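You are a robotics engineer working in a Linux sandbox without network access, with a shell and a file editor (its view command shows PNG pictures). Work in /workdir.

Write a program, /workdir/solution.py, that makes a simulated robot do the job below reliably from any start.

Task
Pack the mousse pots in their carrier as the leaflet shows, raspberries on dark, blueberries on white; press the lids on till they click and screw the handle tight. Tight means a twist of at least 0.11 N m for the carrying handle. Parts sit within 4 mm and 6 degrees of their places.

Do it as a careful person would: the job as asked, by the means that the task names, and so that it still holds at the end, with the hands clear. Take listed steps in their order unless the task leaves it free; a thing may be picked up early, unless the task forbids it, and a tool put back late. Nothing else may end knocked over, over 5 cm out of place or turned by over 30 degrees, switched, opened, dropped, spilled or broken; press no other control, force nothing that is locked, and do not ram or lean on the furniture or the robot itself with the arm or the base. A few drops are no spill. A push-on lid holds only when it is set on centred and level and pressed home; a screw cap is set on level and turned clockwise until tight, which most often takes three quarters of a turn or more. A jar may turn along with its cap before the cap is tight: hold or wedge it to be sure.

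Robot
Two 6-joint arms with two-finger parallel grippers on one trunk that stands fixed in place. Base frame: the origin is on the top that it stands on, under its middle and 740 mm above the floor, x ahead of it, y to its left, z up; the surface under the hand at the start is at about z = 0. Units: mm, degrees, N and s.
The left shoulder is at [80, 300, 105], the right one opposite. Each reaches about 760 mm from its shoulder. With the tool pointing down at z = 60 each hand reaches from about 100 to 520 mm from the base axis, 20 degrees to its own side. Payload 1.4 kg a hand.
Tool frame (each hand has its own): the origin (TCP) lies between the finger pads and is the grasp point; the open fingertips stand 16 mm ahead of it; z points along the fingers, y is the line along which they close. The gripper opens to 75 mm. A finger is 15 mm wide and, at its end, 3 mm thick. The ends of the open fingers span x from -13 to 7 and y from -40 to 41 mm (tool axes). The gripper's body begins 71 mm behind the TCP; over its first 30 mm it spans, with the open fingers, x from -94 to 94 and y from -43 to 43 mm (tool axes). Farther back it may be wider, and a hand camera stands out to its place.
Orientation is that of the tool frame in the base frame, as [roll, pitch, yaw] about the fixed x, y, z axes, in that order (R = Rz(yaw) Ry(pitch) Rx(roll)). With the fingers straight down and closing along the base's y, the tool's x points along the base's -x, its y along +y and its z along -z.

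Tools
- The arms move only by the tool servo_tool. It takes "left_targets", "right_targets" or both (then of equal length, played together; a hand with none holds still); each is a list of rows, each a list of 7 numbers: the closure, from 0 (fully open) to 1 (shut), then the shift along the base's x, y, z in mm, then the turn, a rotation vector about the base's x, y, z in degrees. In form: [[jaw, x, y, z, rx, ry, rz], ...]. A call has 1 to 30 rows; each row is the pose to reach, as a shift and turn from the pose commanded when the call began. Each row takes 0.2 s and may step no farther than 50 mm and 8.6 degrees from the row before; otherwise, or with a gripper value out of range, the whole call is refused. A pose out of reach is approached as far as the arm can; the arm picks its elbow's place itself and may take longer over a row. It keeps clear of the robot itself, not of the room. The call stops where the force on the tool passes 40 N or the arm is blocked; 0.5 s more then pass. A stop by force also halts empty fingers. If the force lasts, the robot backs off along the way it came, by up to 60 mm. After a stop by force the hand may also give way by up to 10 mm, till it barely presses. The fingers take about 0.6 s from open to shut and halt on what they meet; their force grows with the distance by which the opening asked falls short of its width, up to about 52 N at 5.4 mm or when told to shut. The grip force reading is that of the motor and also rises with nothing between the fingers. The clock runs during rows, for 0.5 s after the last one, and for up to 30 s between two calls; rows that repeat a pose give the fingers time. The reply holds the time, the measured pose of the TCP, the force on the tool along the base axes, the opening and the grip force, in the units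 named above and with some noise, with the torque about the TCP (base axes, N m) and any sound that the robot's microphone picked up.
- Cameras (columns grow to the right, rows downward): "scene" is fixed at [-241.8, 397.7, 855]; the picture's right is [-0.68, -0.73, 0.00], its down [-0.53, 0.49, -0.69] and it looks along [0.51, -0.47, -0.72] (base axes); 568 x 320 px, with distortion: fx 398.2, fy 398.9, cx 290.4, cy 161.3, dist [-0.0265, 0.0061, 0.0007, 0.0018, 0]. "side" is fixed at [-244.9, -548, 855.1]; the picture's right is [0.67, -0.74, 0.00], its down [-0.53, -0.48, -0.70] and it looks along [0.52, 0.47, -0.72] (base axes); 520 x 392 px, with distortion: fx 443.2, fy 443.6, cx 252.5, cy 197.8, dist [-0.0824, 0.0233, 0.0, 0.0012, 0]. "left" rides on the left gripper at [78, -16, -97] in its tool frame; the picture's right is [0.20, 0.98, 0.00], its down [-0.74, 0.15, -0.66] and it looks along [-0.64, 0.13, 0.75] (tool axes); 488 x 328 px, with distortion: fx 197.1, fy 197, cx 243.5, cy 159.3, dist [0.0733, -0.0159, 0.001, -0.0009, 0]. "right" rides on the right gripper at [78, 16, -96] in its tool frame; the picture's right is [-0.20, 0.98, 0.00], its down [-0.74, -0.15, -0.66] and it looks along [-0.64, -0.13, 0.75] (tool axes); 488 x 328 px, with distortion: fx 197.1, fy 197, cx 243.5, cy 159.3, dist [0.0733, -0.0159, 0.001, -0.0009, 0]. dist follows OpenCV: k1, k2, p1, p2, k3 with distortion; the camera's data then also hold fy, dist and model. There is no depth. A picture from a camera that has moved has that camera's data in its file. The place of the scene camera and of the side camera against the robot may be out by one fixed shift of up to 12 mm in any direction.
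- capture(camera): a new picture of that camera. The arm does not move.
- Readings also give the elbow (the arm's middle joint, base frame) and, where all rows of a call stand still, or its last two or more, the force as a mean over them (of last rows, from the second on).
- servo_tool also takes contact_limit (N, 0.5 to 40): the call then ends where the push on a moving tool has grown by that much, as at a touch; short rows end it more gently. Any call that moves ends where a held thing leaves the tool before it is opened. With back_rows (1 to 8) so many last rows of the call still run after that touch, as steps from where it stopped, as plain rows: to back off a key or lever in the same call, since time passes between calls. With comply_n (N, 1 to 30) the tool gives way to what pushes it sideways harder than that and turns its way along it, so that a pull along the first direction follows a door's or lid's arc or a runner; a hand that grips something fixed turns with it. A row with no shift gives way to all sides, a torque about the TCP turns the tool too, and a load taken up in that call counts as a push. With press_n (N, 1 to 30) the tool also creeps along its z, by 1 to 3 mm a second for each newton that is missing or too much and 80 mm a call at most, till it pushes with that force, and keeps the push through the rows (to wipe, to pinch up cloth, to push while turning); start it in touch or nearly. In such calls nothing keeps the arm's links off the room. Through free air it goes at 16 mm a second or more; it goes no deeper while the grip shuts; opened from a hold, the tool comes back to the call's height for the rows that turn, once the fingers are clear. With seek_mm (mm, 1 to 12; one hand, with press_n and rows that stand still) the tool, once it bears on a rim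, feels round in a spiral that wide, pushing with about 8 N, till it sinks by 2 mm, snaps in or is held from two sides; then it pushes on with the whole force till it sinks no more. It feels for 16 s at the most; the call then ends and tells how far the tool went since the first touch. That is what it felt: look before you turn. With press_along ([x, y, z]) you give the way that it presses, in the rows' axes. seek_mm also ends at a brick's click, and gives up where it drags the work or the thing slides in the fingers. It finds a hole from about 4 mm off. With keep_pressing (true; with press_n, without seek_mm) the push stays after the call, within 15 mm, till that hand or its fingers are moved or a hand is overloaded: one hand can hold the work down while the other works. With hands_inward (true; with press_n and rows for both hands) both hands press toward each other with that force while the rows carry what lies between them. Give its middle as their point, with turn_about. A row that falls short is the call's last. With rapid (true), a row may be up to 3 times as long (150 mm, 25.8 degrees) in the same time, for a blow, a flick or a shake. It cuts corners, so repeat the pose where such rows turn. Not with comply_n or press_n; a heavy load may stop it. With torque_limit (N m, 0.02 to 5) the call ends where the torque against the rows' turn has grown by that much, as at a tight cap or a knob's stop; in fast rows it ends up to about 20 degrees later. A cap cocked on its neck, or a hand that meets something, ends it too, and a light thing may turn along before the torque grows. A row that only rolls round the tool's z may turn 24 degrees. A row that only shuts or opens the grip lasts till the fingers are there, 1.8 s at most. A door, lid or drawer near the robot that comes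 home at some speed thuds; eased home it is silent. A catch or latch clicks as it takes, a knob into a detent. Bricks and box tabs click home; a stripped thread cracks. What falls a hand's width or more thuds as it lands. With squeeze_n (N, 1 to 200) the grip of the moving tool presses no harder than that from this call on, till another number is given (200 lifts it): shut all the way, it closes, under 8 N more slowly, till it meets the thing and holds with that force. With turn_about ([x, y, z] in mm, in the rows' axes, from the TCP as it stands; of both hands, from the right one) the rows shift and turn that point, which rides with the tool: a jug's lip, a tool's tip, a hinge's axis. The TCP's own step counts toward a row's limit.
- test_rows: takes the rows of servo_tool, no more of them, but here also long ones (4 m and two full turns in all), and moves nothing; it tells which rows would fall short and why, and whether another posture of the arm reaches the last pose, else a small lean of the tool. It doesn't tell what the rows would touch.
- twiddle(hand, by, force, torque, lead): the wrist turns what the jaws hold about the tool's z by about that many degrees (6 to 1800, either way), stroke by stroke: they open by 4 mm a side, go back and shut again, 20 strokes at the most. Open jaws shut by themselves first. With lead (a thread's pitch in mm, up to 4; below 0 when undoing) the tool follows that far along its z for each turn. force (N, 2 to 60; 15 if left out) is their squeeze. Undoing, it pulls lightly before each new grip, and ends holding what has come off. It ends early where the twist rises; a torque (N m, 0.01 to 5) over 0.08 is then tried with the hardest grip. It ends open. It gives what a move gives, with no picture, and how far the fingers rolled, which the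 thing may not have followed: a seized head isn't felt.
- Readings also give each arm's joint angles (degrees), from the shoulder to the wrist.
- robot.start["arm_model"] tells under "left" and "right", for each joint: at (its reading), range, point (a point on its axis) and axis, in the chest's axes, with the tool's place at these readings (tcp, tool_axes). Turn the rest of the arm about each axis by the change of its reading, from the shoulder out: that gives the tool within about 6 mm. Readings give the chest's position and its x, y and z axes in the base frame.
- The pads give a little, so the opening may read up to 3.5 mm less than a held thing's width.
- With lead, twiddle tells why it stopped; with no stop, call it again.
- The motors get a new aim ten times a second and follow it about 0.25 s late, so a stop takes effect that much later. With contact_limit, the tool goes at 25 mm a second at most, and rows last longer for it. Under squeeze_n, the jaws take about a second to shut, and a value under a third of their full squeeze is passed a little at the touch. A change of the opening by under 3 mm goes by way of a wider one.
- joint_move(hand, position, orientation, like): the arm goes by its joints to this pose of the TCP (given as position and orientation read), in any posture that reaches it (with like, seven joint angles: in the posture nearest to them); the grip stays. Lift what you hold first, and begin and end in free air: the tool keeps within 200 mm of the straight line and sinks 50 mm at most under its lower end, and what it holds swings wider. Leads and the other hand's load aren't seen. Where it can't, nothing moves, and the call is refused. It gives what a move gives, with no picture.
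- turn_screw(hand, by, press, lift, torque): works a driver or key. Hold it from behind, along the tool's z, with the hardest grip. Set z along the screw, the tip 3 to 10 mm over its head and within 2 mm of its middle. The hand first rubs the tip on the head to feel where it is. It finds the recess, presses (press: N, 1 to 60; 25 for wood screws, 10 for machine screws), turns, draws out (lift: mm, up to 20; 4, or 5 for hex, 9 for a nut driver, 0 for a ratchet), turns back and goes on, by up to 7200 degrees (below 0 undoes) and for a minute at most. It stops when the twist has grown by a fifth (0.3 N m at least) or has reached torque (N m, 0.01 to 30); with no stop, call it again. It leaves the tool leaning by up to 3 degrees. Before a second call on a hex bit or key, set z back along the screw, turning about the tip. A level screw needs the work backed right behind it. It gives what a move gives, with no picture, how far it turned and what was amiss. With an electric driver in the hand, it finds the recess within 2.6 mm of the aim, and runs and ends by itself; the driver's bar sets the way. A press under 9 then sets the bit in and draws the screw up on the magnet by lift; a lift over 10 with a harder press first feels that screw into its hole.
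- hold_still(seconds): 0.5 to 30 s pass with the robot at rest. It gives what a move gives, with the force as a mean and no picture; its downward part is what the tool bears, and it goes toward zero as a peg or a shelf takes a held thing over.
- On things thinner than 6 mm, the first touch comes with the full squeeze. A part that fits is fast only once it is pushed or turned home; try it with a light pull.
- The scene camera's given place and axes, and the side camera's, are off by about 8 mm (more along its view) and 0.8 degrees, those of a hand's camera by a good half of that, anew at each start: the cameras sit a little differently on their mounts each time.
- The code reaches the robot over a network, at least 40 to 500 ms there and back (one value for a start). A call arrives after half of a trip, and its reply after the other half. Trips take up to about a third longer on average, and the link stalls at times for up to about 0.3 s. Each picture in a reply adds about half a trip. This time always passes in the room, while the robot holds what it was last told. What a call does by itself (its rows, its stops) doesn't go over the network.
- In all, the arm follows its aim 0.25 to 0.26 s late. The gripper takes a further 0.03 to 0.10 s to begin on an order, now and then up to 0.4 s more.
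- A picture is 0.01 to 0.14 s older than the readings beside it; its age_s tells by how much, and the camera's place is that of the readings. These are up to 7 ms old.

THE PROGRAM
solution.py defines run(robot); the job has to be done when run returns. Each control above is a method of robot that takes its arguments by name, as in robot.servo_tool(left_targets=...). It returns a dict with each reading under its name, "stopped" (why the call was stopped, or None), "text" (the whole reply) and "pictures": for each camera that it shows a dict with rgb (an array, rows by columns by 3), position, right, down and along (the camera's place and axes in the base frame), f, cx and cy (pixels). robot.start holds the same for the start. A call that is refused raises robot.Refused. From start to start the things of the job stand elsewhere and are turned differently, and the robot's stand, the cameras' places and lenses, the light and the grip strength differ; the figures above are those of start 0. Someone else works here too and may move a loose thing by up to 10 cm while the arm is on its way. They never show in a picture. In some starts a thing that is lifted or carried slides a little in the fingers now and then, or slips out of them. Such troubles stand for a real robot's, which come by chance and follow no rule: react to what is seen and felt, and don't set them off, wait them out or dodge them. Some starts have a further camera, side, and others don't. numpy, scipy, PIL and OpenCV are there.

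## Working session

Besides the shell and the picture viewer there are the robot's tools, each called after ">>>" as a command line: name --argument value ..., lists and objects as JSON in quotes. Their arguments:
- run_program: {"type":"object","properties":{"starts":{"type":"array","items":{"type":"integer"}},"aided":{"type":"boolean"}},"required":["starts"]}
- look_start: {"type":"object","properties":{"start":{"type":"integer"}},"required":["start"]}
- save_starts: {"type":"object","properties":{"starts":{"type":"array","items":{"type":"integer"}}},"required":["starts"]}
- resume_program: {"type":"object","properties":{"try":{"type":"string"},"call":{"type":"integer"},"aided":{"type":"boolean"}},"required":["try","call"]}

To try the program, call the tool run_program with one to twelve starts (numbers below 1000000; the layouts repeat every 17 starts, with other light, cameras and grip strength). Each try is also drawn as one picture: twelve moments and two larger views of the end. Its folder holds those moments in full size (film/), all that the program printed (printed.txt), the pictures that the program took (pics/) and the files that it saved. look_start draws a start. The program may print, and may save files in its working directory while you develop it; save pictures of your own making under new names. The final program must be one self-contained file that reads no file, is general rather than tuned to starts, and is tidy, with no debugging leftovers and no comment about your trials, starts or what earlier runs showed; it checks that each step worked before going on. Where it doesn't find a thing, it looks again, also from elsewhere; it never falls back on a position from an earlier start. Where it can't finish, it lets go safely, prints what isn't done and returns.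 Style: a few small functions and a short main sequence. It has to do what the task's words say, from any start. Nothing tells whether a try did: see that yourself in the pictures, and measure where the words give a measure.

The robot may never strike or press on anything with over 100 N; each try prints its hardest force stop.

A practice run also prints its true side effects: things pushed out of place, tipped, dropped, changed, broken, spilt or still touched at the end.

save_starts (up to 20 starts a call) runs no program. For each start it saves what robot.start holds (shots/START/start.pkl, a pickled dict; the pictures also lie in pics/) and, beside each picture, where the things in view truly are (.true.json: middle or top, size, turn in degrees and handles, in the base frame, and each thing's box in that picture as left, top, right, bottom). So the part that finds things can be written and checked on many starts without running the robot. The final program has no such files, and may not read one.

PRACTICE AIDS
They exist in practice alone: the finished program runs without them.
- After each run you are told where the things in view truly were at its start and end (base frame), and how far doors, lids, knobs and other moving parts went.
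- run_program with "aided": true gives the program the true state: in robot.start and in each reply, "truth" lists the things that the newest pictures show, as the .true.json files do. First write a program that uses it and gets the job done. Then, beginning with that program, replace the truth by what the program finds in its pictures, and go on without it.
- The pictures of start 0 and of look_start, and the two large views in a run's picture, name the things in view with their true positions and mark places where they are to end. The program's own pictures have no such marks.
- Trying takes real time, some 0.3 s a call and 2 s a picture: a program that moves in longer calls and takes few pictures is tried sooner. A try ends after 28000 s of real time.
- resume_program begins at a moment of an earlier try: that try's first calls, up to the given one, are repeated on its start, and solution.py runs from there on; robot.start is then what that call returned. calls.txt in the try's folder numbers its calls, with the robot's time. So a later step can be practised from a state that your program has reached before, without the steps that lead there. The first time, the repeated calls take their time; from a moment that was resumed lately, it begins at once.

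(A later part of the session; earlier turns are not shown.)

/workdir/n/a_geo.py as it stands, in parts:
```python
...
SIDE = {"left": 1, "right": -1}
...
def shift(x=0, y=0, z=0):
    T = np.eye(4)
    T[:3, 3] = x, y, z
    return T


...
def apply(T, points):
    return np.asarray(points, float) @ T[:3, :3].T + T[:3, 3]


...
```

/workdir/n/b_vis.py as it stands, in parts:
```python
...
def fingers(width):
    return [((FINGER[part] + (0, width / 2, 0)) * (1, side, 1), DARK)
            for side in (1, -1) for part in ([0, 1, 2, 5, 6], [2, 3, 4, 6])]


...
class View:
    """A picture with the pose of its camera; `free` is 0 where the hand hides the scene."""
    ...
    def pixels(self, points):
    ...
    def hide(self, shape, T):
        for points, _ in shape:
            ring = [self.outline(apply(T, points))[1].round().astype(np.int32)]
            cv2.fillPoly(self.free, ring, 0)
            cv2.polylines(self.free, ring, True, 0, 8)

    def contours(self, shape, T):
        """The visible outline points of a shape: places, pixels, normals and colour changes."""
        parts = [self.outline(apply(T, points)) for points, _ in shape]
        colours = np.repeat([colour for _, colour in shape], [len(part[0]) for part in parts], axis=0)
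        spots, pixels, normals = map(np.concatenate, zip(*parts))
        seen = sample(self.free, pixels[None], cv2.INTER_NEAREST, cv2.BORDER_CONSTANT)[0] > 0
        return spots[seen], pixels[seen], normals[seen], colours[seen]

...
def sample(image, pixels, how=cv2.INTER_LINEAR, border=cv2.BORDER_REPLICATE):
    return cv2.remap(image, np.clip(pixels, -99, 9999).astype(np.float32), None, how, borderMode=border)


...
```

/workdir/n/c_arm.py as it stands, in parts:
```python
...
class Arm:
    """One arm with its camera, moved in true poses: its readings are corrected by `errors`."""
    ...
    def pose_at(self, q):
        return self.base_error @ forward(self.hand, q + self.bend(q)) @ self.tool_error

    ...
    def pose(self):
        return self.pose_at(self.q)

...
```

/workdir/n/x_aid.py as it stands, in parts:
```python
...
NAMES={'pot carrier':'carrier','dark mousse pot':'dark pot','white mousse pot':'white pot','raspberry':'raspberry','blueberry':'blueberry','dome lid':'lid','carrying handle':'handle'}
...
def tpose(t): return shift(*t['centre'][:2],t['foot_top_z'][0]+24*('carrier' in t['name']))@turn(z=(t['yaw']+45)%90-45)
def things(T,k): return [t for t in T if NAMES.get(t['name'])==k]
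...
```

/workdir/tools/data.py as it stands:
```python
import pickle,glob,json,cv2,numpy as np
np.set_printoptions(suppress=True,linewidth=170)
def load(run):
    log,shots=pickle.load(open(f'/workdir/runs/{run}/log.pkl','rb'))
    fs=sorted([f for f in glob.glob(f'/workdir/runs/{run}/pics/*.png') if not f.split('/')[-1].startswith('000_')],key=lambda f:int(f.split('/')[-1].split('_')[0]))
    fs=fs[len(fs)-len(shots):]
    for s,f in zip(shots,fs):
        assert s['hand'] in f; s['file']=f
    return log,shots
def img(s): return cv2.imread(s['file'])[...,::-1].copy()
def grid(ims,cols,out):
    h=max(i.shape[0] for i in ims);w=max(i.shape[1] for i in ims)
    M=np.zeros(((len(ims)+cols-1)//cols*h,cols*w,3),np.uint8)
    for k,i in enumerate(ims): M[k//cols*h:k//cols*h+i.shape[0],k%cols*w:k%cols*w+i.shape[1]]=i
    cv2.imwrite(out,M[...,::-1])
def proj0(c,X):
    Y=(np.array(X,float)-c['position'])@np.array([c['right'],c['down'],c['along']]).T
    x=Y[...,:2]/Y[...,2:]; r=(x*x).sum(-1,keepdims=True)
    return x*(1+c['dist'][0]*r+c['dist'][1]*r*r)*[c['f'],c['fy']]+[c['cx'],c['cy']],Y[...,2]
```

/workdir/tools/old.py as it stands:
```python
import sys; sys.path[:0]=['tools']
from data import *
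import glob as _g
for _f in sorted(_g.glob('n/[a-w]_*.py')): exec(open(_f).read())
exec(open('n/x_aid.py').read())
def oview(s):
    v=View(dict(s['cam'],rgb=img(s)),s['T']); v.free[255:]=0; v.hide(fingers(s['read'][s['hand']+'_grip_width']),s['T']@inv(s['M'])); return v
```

>>> run_program --starts '[17,18,19,20,22,23,25,26,28,30,31,32]' --aided true

```text
start 17: the program ran to its end; ended at 170 s after 85 calls; force stops 0; side effects: none; picture: runs/014_start17/film.png
truly, at the start (base frame, mm): pot carrier middle [220.0, -115.0, 33.0], turned -113.0 degrees; dark mousse pot middle [443.0, 116.0, 44.0], turned -54.0 degrees; raspberry middle [386.0, 242.0, 25.0], turned -23.0 degrees; white mousse pot middle [115.0, 149.0, 26.0], turned 85.0 degrees; blueberry middle [317.0, 284.0, 24.0], turned 116.0 degrees; white mousse pot middle [329.0, 169.0, 44.0], turned -59.0 degrees; blueberry middle [242.0, 190.0, 24.0], turned 178.0 degrees; dark mousse pot middle [397.0, -59.0, 44.0], turned -4.0 degrees; raspberry middle [490.0, -177.0, 25.0], turned -174.0 degrees; dome lid middle [490.0, -263.0, 31.0], turned -108.0 degrees; dome lid middle [483.0, -110.0, 31.0], turned 54.0 degrees; dome lid middle [499.0, -414.0, 31.0], turned 30.0 degrees; dome lid middle [287.0, -381.0, 31.0], turned -133.0 degrees; carrying handle middle [378.0, -309.0, 73.0], turned 62.0 degrees; maple board middle [351.0, -76.0, 8.0], turned -89.0 degrees; mousse pot leaflet middle [637.0, -50.0, 133.0], turned -90.0 degrees
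truly, at the end (base frame, mm): pot carrier middle [220.0, -115.0, 33.0], turned -113.0 degrees; dark mousse pot middle [443.0, 116.0, 44.0], turned -54.0 degrees; raspberry middle [386.0, 242.0, 25.0], turned -23.0 degrees; white mousse pot middle [115.0, 149.0, 26.0], turned 85.0 degrees; blueberry middle [317.0, 284.0, 24.0], turned 116.0 degrees; white mousse pot middle [329.0, 169.0, 44.0], turned -59.0 degrees; blueberry middle [242.0, 190.0, 24.0], turned 178.0 degrees; dark mousse pot middle [397.0, -59.0, 44.0], turned -4.0 degrees; raspberry middle [490.0, -177.0, 25.0], turned -174.0 degrees; dome lid middle [490.0, -263.0, 31.0], turned -108.0 degrees; dome lid middle [483.0, -110.0, 31.0], turned 54.0 degrees; dome lid middle [499.0, -414.0, 31.0], turned 30.0 degrees; dome lid middle [287.0, -381.0, 31.0], turned -133.0 degrees; carrying handle middle [376.0, -306.0, 72.0], turned 63.0 degrees
calib [6, 6] [0.72 0.62 0.49 0.45 0.57 0.8 ]

start 18: the program ran to its end; ended at 146 s after 85 calls; force stops 0; side effects: none; picture: runs/014_start18/film.png
truly, at the start (base frame, mm): pot carrier middle [364.0, -29.0, 33.0], turned 93.0 degrees; dark mousse pot middle [431.0, 106.0, 44.0], turned -89.0 degrees; raspberry middle [327.0, 149.0, 25.0], turned 2.0 degrees; white mousse pot middle [495.0, 216.0, 44.0], turned 14.0 degrees; blueberry middle [235.0, 22.0, 24.0], turned 38.0 degrees; white mousse pot middle [401.0, 333.0, 35.0], turned -94.0 degrees; blueberry middle [302.0, 342.0, 9.0], turned 35.0 degrees; dark mousse pot middle [220.0, 299.0, 44.0], turned -67.0 degrees; raspberry middle [156.0, 6.0, 10.0], turned -138.0 degrees; dome lid middle [248.0, -354.0, 31.0], turned 88.0 degrees; dome lid middle [456.0, -202.0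, 31.0], turned -13.0 degrees; dome lid middle [380.0, -259.0, 31.0], turned 92.0 degrees; dome lid middle [198.0, -63.0, 31.0], turned -23.0 degrees; carrying handle middle [390.0, -350.0, 72.0], turned 26.0 degrees; maple board middle [353.0, -65.0, 8.0], turned -89.0 degrees; mousse pot leaflet middle [631.0, -115.0, 133.0], turned -90.0 degrees
truly, at the end (base frame, mm): pot carrier middle [364.0, -29.0, 33.0], turned 93.0 degrees; dark mousse pot middle [431.0, 106.0, 44.0], turned -89.0 degrees; raspberry middle [327.0, 149.0, 25.0], turned 2.0 degrees; white mousse pot middle [495.0, 216.0, 44.0], turned 14.0 degrees; blueberry middle [235.0, 22.0, 24.0], turned 38.0 degrees; white mousse pot middle [401.0, 333.0, 35.0], turned -94.0 degrees; blueberry middle [302.0, 342.0, 9.0], turned 35.0 degrees; dark mousse pot middle [220.0, 299.0, 44.0], turned -67.0 degrees; raspberry middle [156.0, 6.0, 10.0], turned -138.0 degrees; dome lid middle [248.0, -354.0, 31.0], turned 88.0 degrees; dome lid middle [456.0, -202.0, 31.0], turned -13.0 degrees; dome lid middle [380.0, -259.0, 31.0], turned 92.0 degrees; dome lid middle [198.0, -63.0, 31.0], turned -23.0 degrees; carrying handle middle [390.0, -350.0, 72.0], turned 26.0 degrees
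calib [6, 6] [0.85 0.73 0.47 0.56 0.62 0.77]

start 19: the program ran to its end; ended at 147 s after 87 calls; force stops 0; side effects: none; picture: runs/014_start19/film.png
truly, at the start (base frame, mm): pot carrier middle [235.0, -225.0, 33.0], turned 171.0 degrees; dark mousse pot middle [317.0, 129.0, 44.0], turned 83.0 degrees; raspberry middle [215.0, 31.0, 25.0], turned -115.0 degrees; white mousse pot middle [436.0, 299.0, 44.0], turned -44.0 degrees; blueberry middle [317.0, 258.0, 24.0], turned 3.0 degrees; white mousse pot middle [169.0, 257.0, 35.0], turned 38.0 degrees; blueberry middle [279.0, 345.0, 9.0], turned 45.0 degrees; dark mousse pot middle [141.0, 164.0, 26.0], turned 104.0 degrees; raspberry middle [494.0, -26.0, 25.0], turned 139.0 degrees; dome lid middle [203.0, -73.0, 31.0], turned 107.0 degrees; dome lid middle [346.0, -428.0, 31.0], turned 173.0 degrees; dome lid middle [487.0, -105.0, 31.0], turned 145.0 degrees; dome lid middle [239.0, -396.0, 31.0], turned -159.0 degrees; carrying handle middle [453.0, -223.0, 72.0], turned -17.0 degrees; maple board middle [358.0, -70.0, 8.0], turned -90.0 degrees; mousse pot leaflet middle [642.0, -60.0, 133.0], turned -90.0 degrees
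truly, at the end (base frame, mm): pot carrier middle [235.0, -225.0, 33.0], turned 171.0 degrees; dark mousse pot middle [317.0, 129.0, 44.0], turned 83.0 degrees; raspberry middle [215.0, 31.0, 25.0], turned -115.0 degrees; white mousse pot middle [436.0, 299.0, 44.0], turned -44.0 degrees; blueberry middle [317.0, 258.0, 24.0], turned 3.0 degrees; white mousse pot middle [169.0, 257.0, 35.0], turned 38.0 degrees; blueberry middle [279.0, 345.0, 9.0], turned 45.0 degrees; dark mousse pot middle [141.0, 164.0, 26.0], turned 104.0 degrees; raspberry middle [494.0, -26.0, 25.0], turned 139.0 degrees; dome lid middle [203.0, -73.0, 31.0], turned 107.0 degrees; dome lid middle [346.0, -428.0, 31.0], turned 173.0 degrees; dome lid middle [487.0, -105.0, 31.0], turned 145.0 degrees; dome lid middle [239.0, -396.0, 31.0], turned -159.0 degrees; carrying handle middle [453.0, -223.0, 72.0], turned -17.0 degrees
calib [6, 6] [0.99 0.55 0.52 0.28 0.61 0.67]

start 20: the program ran to its end; ended at 160 s after 85 calls; force stops 0; side effects: none; picture: runs/014_start20/film.png
truly, at the start (base frame, mm): pot carrier middle [315.0, 29.0, 33.0], turned 175.0 degrees; dark mousse pot middle [474.0, 50.0, 44.0], turned 73.0 degrees; raspberry middle [449.0, 165.0, 25.0], turned 151.0 degrees; white mousse pot middle [316.0, 371.0, 44.0], turned 75.0 degrees; blueberry middle [325.0, 273.0, 24.0], turned -7.0 degrees; white mousse pot middle [500.0, 357.0, 44.0], turned 172.0 degrees; blueberry middle [405.0, 276.0, 24.0], turned 48.0 degrees; dark mousse pot middle [159.0, 200.0, 29.0], turned -131.0 degrees; raspberry middle [216.0, -148.0, 25.0], turned -62.0 degrees; dome lid middle [317.0, -251.0, 31.0], turned 6.0 degrees; dome lid middle [470.0, -310.0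, 31.0], turned -85.0 degrees; dome lid middle [172.0, 18.0, 24.0], turned 67.0 degrees; dome lid middle [480.0, -151.0, 31.0], turned -120.0 degrees; carrying handle middle [170.0, -83.0, 57.0], turned 130.0 degrees; maple board middle [353.0, 40.0, 8.0], turned -90.0 degrees; mousse pot leaflet middle [636.0, 20.0, 133.0], turned -89.0 degrees
truly, at the end (base frame, mm): pot carrier middle [315.0, 29.0, 33.0], turned 175.0 degrees; dark mousse pot middle [474.0, 50.0, 44.0], turned 73.0 degrees; raspberry middle [449.0, 165.0, 25.0], turned 151.0 degrees; white mousse pot middle [316.0, 371.0, 44.0], turned 75.0 degrees; blueberry middle [325.0, 273.0, 24.0], turned -7.0 degrees; white mousse pot middle [500.0, 357.0, 44.0], turned 172.0 degrees; blueberry middle [405.0, 276.0, 24.0], turned 48.0 degrees; dark mousse pot middle [159.0, 200.0, 29.0], turned -131.0 degrees; raspberry middle [216.0, -148.0, 25.0], turned -62.0 degrees; dome lid middle [317.0, -251.0, 31.0], turned 6.0 degrees; dome lid middle [470.0, -310.0, 31.0], turned -85.0 degrees; dome lid middle [172.0, 18.0, 24.0], turned 67.0 degrees; dome lid middle [480.0, -151.0, 31.0], turned -120.0 degrees; carrying handle middle [170.0, -83.0, 57.0], turned 130.0 degrees
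calib [6, 6] [0.86 0.54 0.43 0.48 0.67 0.89]

start 22: the program ran to its end; ended at 145 s after 85 calls; force stops 0; side effects: none; picture: runs/014_start22/film.png
truly, at the start (base frame, mm): pot carrier middle [229.0, 226.0, 33.0], turned -99.0 degrees; dark mousse pot middle [474.0, 367.0, 44.0], turned -50.0 degrees; raspberry middle [274.0, 532.0, 25.0], turned -116.0 degrees; white mousse pot middle [201.0, 401.0, 44.0], turned -108.0 degrees; blueberry middle [452.0, 582.0, 24.0], turned 124.0 degrees; white mousse pot middle [196.0, 677.0, 26.0], turned -168.0 degrees; blueberry middle [154.0, 511.0, 9.0], turned 79.0 degrees; dark mousse pot middle [391.0, 363.0, 44.0], turned -169.0 degrees; raspberry middle [355.0, 292.0, 25.0], turned 166.0 degrees; dome lid middle [481.0, 240.0, 31.0], turned -4.0 degrees; dome lid middle [373.0, -58.0, 31.0], turned 139.0 degrees; dome lid middle [556.0, -39.0, 16.0], turned 113.0 degrees; dome lid middle [179.0, -18.0, 26.0], turned 58.0 degrees; carrying handle middle [490.0, 59.0, 72.0], turned 81.0 degrees; maple board middle [353.0, 240.0, 8.0], turned -90.0 degrees; mousse pot leaflet middle [633.0, 241.0, 133.0], turned -89.0 degrees
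truly, at the end (base frame, mm): pot carrier middle [229.0, 226.0, 33.0], turned -99.0 degrees; dark mousse pot middle [474.0, 367.0, 44.0], turned -50.0 degrees; raspberry middle [274.0, 532.0, 25.0], turned -116.0 degrees; white mousse pot middle [201.0, 401.0, 44.0], turned -108.0 degrees; blueberry middle [452.0, 582.0, 24.0], turned 124.0 degrees; white mousse pot middle [196.0, 677.0, 26.0], turned -168.0 degrees; blueberry middle [154.0, 511.0, 9.0], turned 79.0 degrees; dark mousse pot middle [391.0, 363.0, 44.0], turned -169.0 degrees; raspberry middle [355.0, 292.0, 25.0], turned 166.0 degrees; dome lid middle [481.0, 240.0, 31.0], turned -4.0 degrees; dome lid middle [373.0, -58.0, 31.0], turned 139.0 degrees; dome lid middle [556.0, -39.0, 16.0], turned 113.0 degrees; dome lid middle [179.0, -18.0, 26.0], turned 58.0 degrees; carrying handle middle [490.0, 59.0, 72.0], turned 81.0 degrees
calib [6, 6] [1.6  0.62 0.44 0.41 0.65 0.64]

start 23: the program ran to its end; ended at 153 s after 85 calls; force stops 0; side effects: none; picture: runs/014_start23/film.png
truly, at the start (base frame, mm): pot carrier middle [333.0, 40.0, 33.0], turned -90.0 degrees; dark mousse pot middle [311.0, 439.0, 35.0], turned -8.0 degrees; raspberry middle [452.0, 246.0, 25.0], turned -174.0 degrees; white mousse pot middle [304.0, 335.0, 44.0], turned 89.0 degrees; blueberry middle [178.0, 150.0, 10.0], turned 67.0 degrees; white mousse pot middle [206.0, 252.0, 44.0], turned -91.0 degrees; blueberry middle [297.0, 263.0, 24.0], turned -16.0 degrees; dark mousse pot middle [167.0, 37.0, 29.0], turned 3.0 degrees; raspberry middle [470.0, 180.0, 25.0], turned 90.0 degrees; dome lid middle [494.0, -221.0, 31.0], turned -159.0 degrees; dome lid middle [175.0, -203.0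, 25.0], turned 79.0 degrees; dome lid middle [281.0, -309.0, 31.0], turned 149.0 degrees; dome lid middle [395.0, -281.0, 31.0], turned 162.0 degrees; carrying handle middle [505.0, -15.0, 72.0], turned 156.0 degrees; maple board middle [353.0, 40.0, 8.0], turned -90.0 degrees; mousse pot leaflet middle [652.0, 35.0, 133.0], turned -90.0 degrees
truly, at the end (base frame, mm): pot carrier middle [333.0, 40.0, 33.0], turned -90.0 degrees; dark mousse pot middle [311.0, 439.0, 35.0], turned -8.0 degrees; raspberry middle [452.0, 246.0, 25.0], turned -174.0 degrees; white mousse pot middle [304.0, 335.0, 44.0], turned 89.0 degrees; blueberry middle [178.0, 150.0, 10.0], turned 67.0 degrees; white mousse pot middle [206.0, 252.0, 44.0], turned -91.0 degrees; blueberry middle [297.0, 263.0, 24.0], turned -16.0 degrees; dark mousse pot middle [167.0, 37.0, 29.0], turned 3.0 degrees; raspberry middle [470.0, 180.0, 25.0], turned 90.0 degrees; dome lid middle [494.0, -221.0, 31.0], turned -159.0 degrees; dome lid middle [175.0, -203.0, 25.0], turned 79.0 degrees; dome lid middle [281.0, -309.0, 31.0], turned 149.0 degrees; dome lid middle [395.0, -281.0, 31.0], turned 162.0 degrees; carrying handle middle [505.0, -15.0, 72.0], turned 156.0 degrees
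calib [6, 6] [0.85 0.71 0.41 0.56 0.53 0.68]

start 25: the program ran to its end; ended at 149 s after 86 calls; force stops 0; side effects: none; picture: runs/014_start25/film.png
truly, at the start (base frame, mm): pot carrier middle [330.0, -92.0, 33.0], turned -87.0 degrees; dark mousse pot middle [392.0, 200.0, 44.0], turned 44.0 degrees; raspberry middle [341.0, 104.0, 25.0], turned -50.0 degrees; white mousse pot middle [559.0, 209.0, 26.0], turned 92.0 degrees; blueberry middle [203.0, 8.0, 24.0], turned 172.0 degrees; white mousse pot middle [219.0, 241.0, 44.0], turned -109.0 degrees; blueberry middle [353.0, 297.0, 10.0], turned 6.0 degrees; dark mousse pot middle [164.0, -87.0, 29.0], turned -138.0 degrees; raspberry middle [332.0, -242.0, 25.0], turned -51.0 degrees; dome lid middle [480.0, -245.0, 31.0], turned 7.0 degrees; dome lid middle [251.0, -335.0, 31.0], turned -55.0 degrees; dome lid middle [266.0, -234.0, 31.0], turned -22.0 degrees; dome lid middle [180.0, -225.0, 25.0], turned -7.0 degrees; carrying handle middle [510.0, -371.0, 72.0], turned 152.0 degrees; maple board middle [350.0, -91.0, 8.0], turned -87.0 degrees; mousse pot leaflet middle [652.0, -130.0, 133.0], turned -90.0 degrees
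truly, at the end (base frame, mm): pot carrier middle [330.0, -92.0, 33.0], turned -87.0 degrees; dark mousse pot middle [392.0, 200.0, 44.0], turned 44.0 degrees; raspberry middle [341.0, 104.0, 25.0], turned -50.0 degrees; white mousse pot middle [559.0, 209.0, 26.0], turned 92.0 degrees; blueberry middle [203.0, 8.0, 24.0], turned 172.0 degrees; blueberry middle [353.0, 297.0, 10.0], turned 6.0 degrees; dark mousse pot middle [164.0, -87.0, 29.0], turned -138.0 degrees; raspberry middle [332.0, -242.0, 25.0], turned -51.0 degrees; dome lid middle [480.0, -245.0, 31.0], turned 7.0 degrees; dome lid middle [251.0, -335.0, 31.0], turned -55.0 degrees; dome lid middle [266.0, -234.0, 31.0], turned -22.0 degrees; dome lid middle [180.0, -225.0, 25.0], turned -7.0 degrees; carrying handle middle [510.0, -371.0, 72.0], turned 152.0 degrees
calib [6, 6] [0.74 0.52 0.49 0.47 0.62 0.64]

start 26: the program ran to its end; ended at 149 s after 84 calls; force stops 0; side effects: none; picture: runs/014_start26/film.png
truly, at the start (base frame, mm): pot carrier middle [306.0, 5.0, 33.0], turned -180.0 degrees; dark mousse pot middle [336.0, 189.0, 44.0], turned -40.0 degrees; raspberry middle [177.0, 111.0, 10.0], turned 102.0 degrees; white mousse pot middle [130.0, 192.0, 26.0], turned -87.0 degrees; blueberry middle [265.0, 423.0, 10.0], turned -169.0 degrees; white mousse pot middle [372.0, 393.0, 44.0], turned -17.0 degrees; blueberry middle [166.0, 357.0, 9.0], turned 54.0 degrees; dark mousse pot middle [290.0, 337.0, 44.0], turned 119.0 degrees; raspberry middle [182.0, 305.0, 10.0], turned 121.0 degrees; dome lid middle [471.0, -122.0, 31.0], turned 152.0 degrees; dome lid middle [482.0, 28.0, 31.0], turned 79.0 degrees; dome lid middle [407.0, -319.0, 31.0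], turned 83.0 degrees; dome lid middle [238.0, -130.0, 31.0], turned 103.0 degrees; carrying handle middle [479.0, -276.0, 72.0], turned 66.0 degrees; maple board middle [353.0, 40.0, 8.0], turned -90.0 degrees; mousse pot leaflet middle [636.0, 52.0, 133.0], turned -92.0 degrees
truly, at the end (base frame, mm): pot carrier middle [306.0, 5.0, 33.0], turned -180.0 degrees; dark mousse pot middle [336.0, 189.0, 44.0], turned -40.0 degrees; raspberry middle [177.0, 111.0, 10.0], turned 102.0 degrees; white mousse pot middle [130.0, 192.0, 26.0], turned -87.0 degrees; blueberry middle [265.0, 423.0, 10.0], turned -169.0 degrees; white mousse pot middle [372.0, 393.0, 44.0], turned -17.0 degrees; blueberry middle [166.0, 357.0, 9.0], turned 54.0 degrees; dark mousse pot middle [290.0, 337.0, 44.0], turned 119.0 degrees; raspberry middle [182.0, 305.0, 10.0], turned 121.0 degrees; dome lid middle [471.0, -122.0, 31.0], turned 152.0 degrees; dome lid middle [482.0, 28.0, 31.0], turned 79.0 degrees; dome lid middle [407.0, -319.0, 31.0], turned 83.0 degrees; dome lid middle [238.0, -130.0, 31.0], turned 103.0 degrees; carrying handle middle [479.0, -276.0, 72.0], turned 66.0 degrees
calib [6, 6] [0.87 0.54 0.43 0.68 0.49 0.71]

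start 28: the program ran to its end; ended at 150 s after 83 calls; force stops 0; side effects: none; picture: runs/014_start28/film.png
truly, at the start (base frame, mm): pot carrier middle [214.0, -72.0, 33.0], turned 153.0 degrees; dark mousse pot middle [353.0, 129.0, 44.0], turned 134.0 degrees; raspberry middle [500.0, 140.0, 25.0], turned -105.0 degrees; white mousse pot middle [444.0, 49.0, 44.0], turned 52.0 degrees; blueberry middle [361.0, 29.0, 24.0], turned -77.0 degrees; white mousse pot middle [385.0, 304.0, 44.0], turned -62.0 degrees; blueberry middle [264.0, 335.0, 9.0], turned -111.0 degrees; dark mousse pot middle [392.0, -41.0, 44.0], turned -150.0 degrees; raspberry middle [146.0, 120.0, 10.0], turned -90.0 degrees; dome lid middle [259.0, -405.0, 31.0], turned -37.0 degrees; dome lid middle [473.0, -216.0, 31.0], turned 42.0 degrees; dome lid middle [379.0, -260.0, 31.0], turned -135.0 degrees; dome lid middle [492.0, -125.0, 31.0], turned 148.0 degrees; carrying handle middle [335.0, -365.0, 31.0], turned -152.0 degrees; maple board middle [353.0, -60.0, 8.0], turned -90.0 degrees; mousse pot leaflet middle [640.0, -60.0, 133.0], turned -90.0 degrees
truly, at the end (base frame, mm): pot carrier middle [214.0, -72.0, 33.0], turned 153.0 degrees; dark mousse pot middle [353.0, 129.0, 44.0], turned 134.0 degrees; raspberry middle [500.0, 140.0, 25.0], turned -105.0 degrees; white mousse pot middle [444.0, 49.0, 44.0], turned 52.0 degrees; white mousse pot middle [385.0, 304.0, 44.0], turned -62.0 degrees; blueberry middle [264.0, 335.0, 9.0], turned -111.0 degrees; dark mousse pot middle [392.0, -41.0, 44.0], turned -150.0 degrees; raspberry middle [146.0, 120.0, 10.0], turned -90.0 degrees; dome lid middle [259.0, -405.0, 31.0], turned -37.0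 degrees; dome lid middle [473.0, -216.0, 31.0], turned 42.0 degrees; dome lid middle [379.0, -260.0, 31.0], turned -135.0 degrees; dome lid middle [492.0, -125.0, 31.0], turned 148.0 degrees; carrying handle middle [335.0, -365.0, 31.0], turned -152.0 degrees
calib [6, 6] [0.67 0.83 0.38 0.47 0.6  0.73]

start 30: the program ran to its end; ended at 148 s after 84 calls; force stops 0; side effects: none; picture: runs/014_start30/film.png
truly, at the start (base frame, mm): pot carrier middle [395.0, -89.0, 33.0], turned -166.0 degrees; dark mousse pot middle [227.0, 302.0, 29.0], turned 86.0 degrees; raspberry middle [226.0, 66.0, 25.0], turned -166.0 degrees; white mousse pot middle [166.0, 229.0, 29.0], turned -91.0 degrees; blueberry middle [202.0, -180.0, 24.0], turned -129.0 degrees; white mousse pot middle [383.0, 231.0, 44.0], turned 87.0 degrees; blueberry middle [341.0, 116.0, 24.0], turned 108.0 degrees; dark mousse pot middle [305.0, 298.0, 29.0], turned -6.0 degrees; raspberry middle [211.0, -75.0, 25.0], turned -31.0 degrees; dome lid middle [179.0, -386.0, 26.0], turned 75.0 degrees; dome lid middle [245.0, -282.0, 31.0], turned 5.0 degrees; dome lid middle [459.0, -383.0, 31.0], turned 7.0 degrees; dome lid middle [354.0, -293.0, 31.0], turned 176.0 degrees; carrying handle middle [291.0, -469.0, 72.0], turned 52.0 degrees; maple board middle [353.0, -110.0, 8.0], turned -90.0 degrees; mousse pot leaflet middle [629.0, -94.0, 133.0], turned -91.0 degrees
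truly, at the end (base frame, mm): pot carrier middle [395.0, -89.0, 33.0], turned -166.0 degrees; dark mousse pot middle [227.0, 302.0, 29.0], turned 86.0 degrees; raspberry middle [226.0, 66.0, 25.0], turned -166.0 degrees; white mousse pot middle [166.0, 229.0, 29.0], turned -91.0 degrees; blueberry middle [202.0, -180.0, 24.0], turned -129.0 degrees; white mousse pot middle [383.0, 231.0, 44.0], turned 87.0 degrees; blueberry middle [341.0, 116.0, 24.0], turned 108.0 degrees; dark mousse pot middle [305.0, 298.0, 29.0], turned -6.0 degrees; raspberry middle [211.0, -75.0, 25.0], turned -31.0 degrees; dome lid middle [179.0, -386.0, 26.0], turned 75.0 degrees; dome lid middle [245.0, -282.0, 31.0], turned 5.0 degrees; dome lid middle [459.0, -383.0, 31.0], turned 7.0 degrees; dome lid middle [354.0, -293.0, 31.0], turned 176.0 degrees; carrying handle middle [291.0, -469.0, 72.0], turned 52.0 degrees
calib [6, 6] [1.   0.59 0.54 0.57 0.7  0.73]

start 31: the program ran to its end; ended at 151 s after 88 calls; force stops 0; side effects: none; picture: runs/014_start31/film.png
truly, at the start (base frame, mm): pot carrier middle [276.0, -62.0, 33.0], turned 173.0 degrees; dark mousse pot middle [488.0, 118.0, 44.0], turned -174.0 degrees; raspberry middle [323.0, 208.0, 25.0], turned 178.0 degrees; white mousse pot middle [336.0, 272.0, 44.0], turned -97.0 degrees; blueberry middle [521.0, 180.0, 10.0], turned 5.0 degrees; white mousse pot middle [121.0, 97.0, 26.0], turned 92.0 degrees; blueberry middle [274.0, 157.0, 24.0], turned -46.0 degrees; dark mousse pot middle [201.0, 236.0, 44.0], turned -77.0 degrees; raspberry middle [410.0, 194.0, 25.0], turned 30.0 degrees; dome lid middle [460.0, -73.0, 31.0], turned -71.0 degrees; dome lid middle [391.0, -327.0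, 31.0], turned -119.0 degrees; dome lid middle [478.0, -166.0, 31.0], turned 75.0 degrees; dome lid middle [263.0, -234.0, 31.0], turned -51.0 degrees; carrying handle middle [186.0, -214.0, 72.0], turned -61.0 degrees; maple board middle [342.0, -77.0, 8.0], turned -92.0 degrees; mousse pot leaflet middle [650.0, -76.0, 133.0], turned -89.0 degrees
truly, at the end (base frame, mm): pot carrier middle [276.0, -62.0, 33.0], turned 173.0 degrees; dark mousse pot middle [488.0, 118.0, 44.0], turned -174.0 degrees; raspberry middle [323.0, 208.0, 25.0], turned 178.0 degrees; white mousse pot middle [336.0, 272.0, 44.0], turned -97.0 degrees; blueberry middle [521.0, 180.0, 10.0], turned 5.0 degrees; white mousse pot middle [121.0, 97.0, 26.0], turned 92.0 degrees; blueberry middle [274.0, 157.0, 24.0], turned -46.0 degrees; dark mousse pot middle [201.0, 236.0, 44.0], turned -77.0 degrees; raspberry middle [410.0, 194.0, 25.0], turned 30.0 degrees; dome lid middle [460.0, -73.0, 31.0], turned -71.0 degrees; dome lid middle [391.0, -327.0, 31.0], turned -119.0 degrees; dome lid middle [478.0, -166.0, 31.0], turned 75.0 degrees; dome lid middle [263.0, -234.0, 31.0], turned -51.0 degrees; carrying handle middle [186.0, -214.0, 72.0], turned -61.0 degrees
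calib [6, 6] [0.82 0.64 0.48 0.64 0.61 0.82]

start 32: the program ran to its end; ended at 155 s after 85 calls; force stops 0; side effects: none; picture: runs/014_start32/film.png
truly, at the start (base frame, mm): pot carrier middle [333.0, 39.0, 33.0], turned -90.0 degrees; dark mousse pot middle [214.0, 440.0, 35.0], turned 72.0 degrees; raspberry middle [498.0, 144.0, 25.0], turned 170.0 degrees; white mousse pot middle [168.0, 228.0, 29.0], turned 0.0 degrees; blueberry middle [370.0, 190.0, 24.0], turned -127.0 degrees; white mousse pot middle [385.0, 395.0, 44.0], turned -103.0 degrees; blueberry middle [529.0, 279.0, 9.0], turned -148.0 degrees; dark mousse pot middle [158.0, 315.0, 29.0], turned 70.0 degrees; raspberry middle [313.0, 443.0, 10.0], turned 118.0 degrees; dome lid middle [415.0, -304.0, 31.0], turned -161.0 degrees; dome lid middle [349.0, -181.0, 31.0], turned -166.0 degrees; dome lid middle [196.0, 60.0, 31.0], turned 91.0 degrees; dome lid middle [502.0, -268.0, 31.0], turned 18.0 degrees; carrying handle middle [165.0, -120.0, 57.0], turned 27.0 degrees; maple board middle [353.0, 39.0, 8.0], turned -90.0 degrees; mousse pot leaflet middle [630.0, 34.0, 133.0], turned -90.0 degrees
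truly, at the end (base frame, mm): pot carrier middle [333.0, 39.0, 33.0], turned -90.0 degrees; dark mousse pot middle [214.0, 440.0, 35.0], turned 72.0 degrees; raspberry middle [498.0, 144.0, 25.0], turned 170.0 degrees; white mousse pot middle [168.0, 228.0, 29.0], turned 0.0 degrees; blueberry middle [370.0, 190.0, 24.0], turned -127.0 degrees; white mousse pot middle [385.0, 395.0, 44.0], turned -103.0 degrees; blueberry middle [529.0, 279.0, 9.0], turned -148.0 degrees; dark mousse pot middle [158.0, 315.0, 29.0], turned 70.0 degrees; raspberry middle [313.0, 443.0, 10.0], turned 118.0 degrees; dome lid middle [415.0, -304.0, 31.0], turned -161.0 degrees; dome lid middle [349.0, -181.0, 31.0], turned -166.0 degrees; dome lid middle [196.0, 60.0, 31.0], turned 91.0 degrees; dome lid middle [502.0, -268.0, 31.0], turned 18.0 degrees; carrying handle middle [165.0, -120.0, 57.0], turned 27.0 degrees
calib [6, 6] [1.14 0.67 0.64 0.44 0.61 0.87]
```

```bash
cd /workdir && rm -f v/*.png; cat > tools/ds.py <<'E'
from old import *
import warnings; warnings.simplefilter('ignore')
def load2(run,align=True,upto=None):
    d=pickle.load(open(f'runs/{run}/data.pkl','rb')); arms={}
    for x in d['arms']: a=Arm.__new__(Arm); a.__dict__.update(x); arms[a.hand]=a
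    fs=sorted([f for f in glob.glob(f'runs/{run}/pics/*.png') if '/000_' not in f],key=lambda f:int(f.split('/')[-1].split('_')[0]))
    G=np.eye(4)
    if align and d.get('truth'): G=shift(*(tpose(things(d['truth'],'carrier')[0])-d['carrier'])[:3,3])
    V=[]
    for s,f in list(zip(d['views'],fs))[:upto]:
        a=arms[s['hand']]; assert s['hand'] in f; P=G@a.pose_at(s['q'])
        v=View(dict(s['lens'],rgb=cv2.imread(f)[...,::-1].copy()),P@a.mount); v.free[255:]=0; v.hide(fingers(s['width']),P)
        v.arm=a; v.q=s['q']; v.tool=P; v.truth=s['truth']; v.tag=s['tag']; v.n=s['n']; v.file=f; v.width=s['width']; V.append(v)
    T={}
    for v in V[2:24]:
        for t in v.truth or []: T[(t['name'],tuple(np.round(np.array(t['centre'])/8)))]=t
    d['all']=list(T.values()); return V,arms,d
SURVEYS=[f'014_start{n}' for n in(17,18,19,20,22,23,25,26,28,30,31,32)]
def show(v,k=1,g=.75): return cv2.resize((((v.picture['rgb']/255.)**g)*255).astype('u1'),None,fx=k,fy=k,interpolation=cv2.INTER_CUBIC)
def crop(v,c,mm,size=200,shapes=(),text=''):
    u=v.pixels(np.array(c,float)); k=size/(mm*197/max(apply(inv(v.pose),c)[2],30))
    im=cv2.warpAffine(show(v),np.array([[-k,0,size/2+u[0]*k],[0,-k,size/2+u[1]*k]]),(size,size),flags=cv2.INTER_CUBIC)
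    for (sh,T),col in zip(shapes,[(0,255,0),(255,0,255),(0,255,255)]*9):
        for p in v.contours(sh,T)[1]: cv2.circle(im,tuple(np.round(size/2-(p-u)*k).astype(int).tolist()),0 if size<250 else 1,col,-1)
    cv2.putText(im,text,(2,12),0,.42,(255,255,0)); return im
E
cat > tools/g4.py <<'E'
from ds import *
ims=[]; R={}
for run in SURVEYS:
    V,arms,d=load2(run); V=V[2:]; row={}
    B=[t for t in d['all'] if 'board' in t['name']][0]['centre']; LF=[t for t in d['all'] if 'leaflet' in t['name']][0]['centre']
    P={'board':np.array(B)+[(x,y,7) for x in range(-140,140,13) for y in range(-340,340,40)],'table':np.array(B)+[(x,y,-8) for x in range(-140,140,7) for y in(-420,-400,400,420)],
       'wall':np.array([(x,B[1]+550,z) for x in range(100,600,50) for z in(40,80)]),'leaflet':np.array([(LF[0]-85,LF[1]+y,18) for y in range(-180,180,20)])}
    for t in d['all']:
        k=NAMES.get(t['name']); c=np.array(t['centre'])
        if k=='carrier': P[k]=apply(tpose(t),[(x,y,0) for x,y in((0,60),(60,0),(0,-60),(-60,0))])
        elif k and t['tilt']<5: P[k]=np.vstack([P.get(k,np.zeros((0,3))),c+(0,0,-50*(k=='handle')+4*(k=='lid'))])
    for h in SIDE:
        o={}
        for k,X in P.items():
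            A=[]
            for v in V:
                if v.arm.hand!=h: continue
                u=v.pixels(X[None].astype(float)); e=v.pose[:3,3]-X; ok=(sample(v.free,u,0,0)[0]>0)&(e[:,2]>.5*norm(e,axis=1))
                L=np.log(sample(cv2.GaussianBlur(v.rgb,(0,0),1),u)[0][ok]+.02); A+=list(np.c_[L[:,0]-L[:,1],L[:,1]-L[:,2],L[:,1]])
            if len(A)>2: o[k]=np.array(A)
        m=np.median(o['board'],0); print(run[4:],h,m,end=' | ')
        for k in o: R.setdefault(k,[]).append(o[k]-m)
    print()
for k in R:
    A=np.vstack(R[k]); M=np.array([np.median(a,0) for a in R[k]]); print(f'{k:10}',np.median(A,0),'mad',1.48*np.median(abs(A-np.median(A,0)),0),'medians',M.min(0),M.max(0))
grid([show(v,.78)[::-1,::-1] for v in V[11:19]],4,'v/a.png')
E
python3 tools/g4.py
```

```text
start17 left [ 0.21  0.36 -0.67] | start17 right [ 0.2   0.35 -0.67] | 
start18 left [ 0.19  0.34 -0.87] | start18 right [ 0.18  0.34 -0.73] | 
start19 left [ 0.13  0.31 -0.65] | start19 right [ 0.12  0.31 -0.66] | 
start20 left [ 0.21  0.35 -0.71] | start20 right [ 0.17  0.34 -0.7 ] | 
start22 left [ 0.21  0.35 -0.6 ] | start22 right [ 0.22  0.38 -0.67] | 
start23 left [ 0.21  0.36 -0.75] | start23 right [ 0.25  0.38 -0.66] | 
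start25 left [ 0.16  0.26 -0.71] | start25 right [ 0.18  0.33 -0.71] | 
start26 left [ 0.17  0.3  -0.73] | start26 right [ 0.19  0.33 -0.82] | 
start28 left [ 0.19  0.35 -0.63] | start28 right [ 0.16  0.33 -0.74] | 
start30 left [ 0.15  0.3  -0.79] | start30 right [ 0.17  0.3  -0.58] | 
start31 left [ 0.19  0.33 -0.62] | start31 right [ 0.2   0.34 -0.81] | 
start32 left [ 0.24  0.37 -0.62] | start32 right [ 0.17  0.32 -0.54] | 
board      [0. 0. 0.] mad [0.04 0.05 0.28] medians [-0.  0. -0.] [0. 0. 0.]
table      [ 0.07  0.04 -0.23] mad [0.03 0.04 0.21] medians [ 0.05 -0.01 -0.45] [ 0.08  0.05 -0.06]
wall       [-0.   -0.06 -0.5 ] mad [0.1  0.17 0.28] medians [-0.09 -0.19 -0.71] [ 0.06  0.05 -0.38]
leaflet    [-0.12 -0.23  0.18] mad [0.02 0.02 0.28] medians [-0.14 -0.25  0.04] [-0.1  -0.22  0.39]
carrier    [ 0.13 -0.04 -0.72] mad [0.02 0.04 0.21] medians [ 0.11 -0.08 -0.84] [ 0.14 -0.02 -0.52]
dark pot   [ 0.04 -0.17 -0.66] mad [0.05 0.03 0.15] medians [-0.01 -0.21 -0.88] [ 0.12 -0.09 -0.46]
raspberry  [ 0.69 -0.36 -0.91] mad [0.07 0.04 0.12] medians [ 0.63 -0.38 -1.02] [ 0.75 -0.33 -0.76]
blueberry  [-0.28 -0.73 -0.73] mad [0.02 0.02 0.12] medians [-0.29 -0.76 -0.89] [-0.25 -0.7  -0.52]
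white pot  [-0.08 -0.07  0.12] mad [0.02 0.02 0.16] medians [-0.1  -0.1  -0.03] [-0.05 -0.01  0.36]
lid        [-0.11 -0.21 -0.03] mad [0.02 0.02 0.1 ] medians [-0.12 -0.22 -0.21] [-0.09 -0.18  0.06]
handle     [ 0.24  1.23 -0.57] mad [0.03 0.2  0.14] medians [ 0.22  1.04 -0.96] [ 0.29  1.52 -0.46]
```

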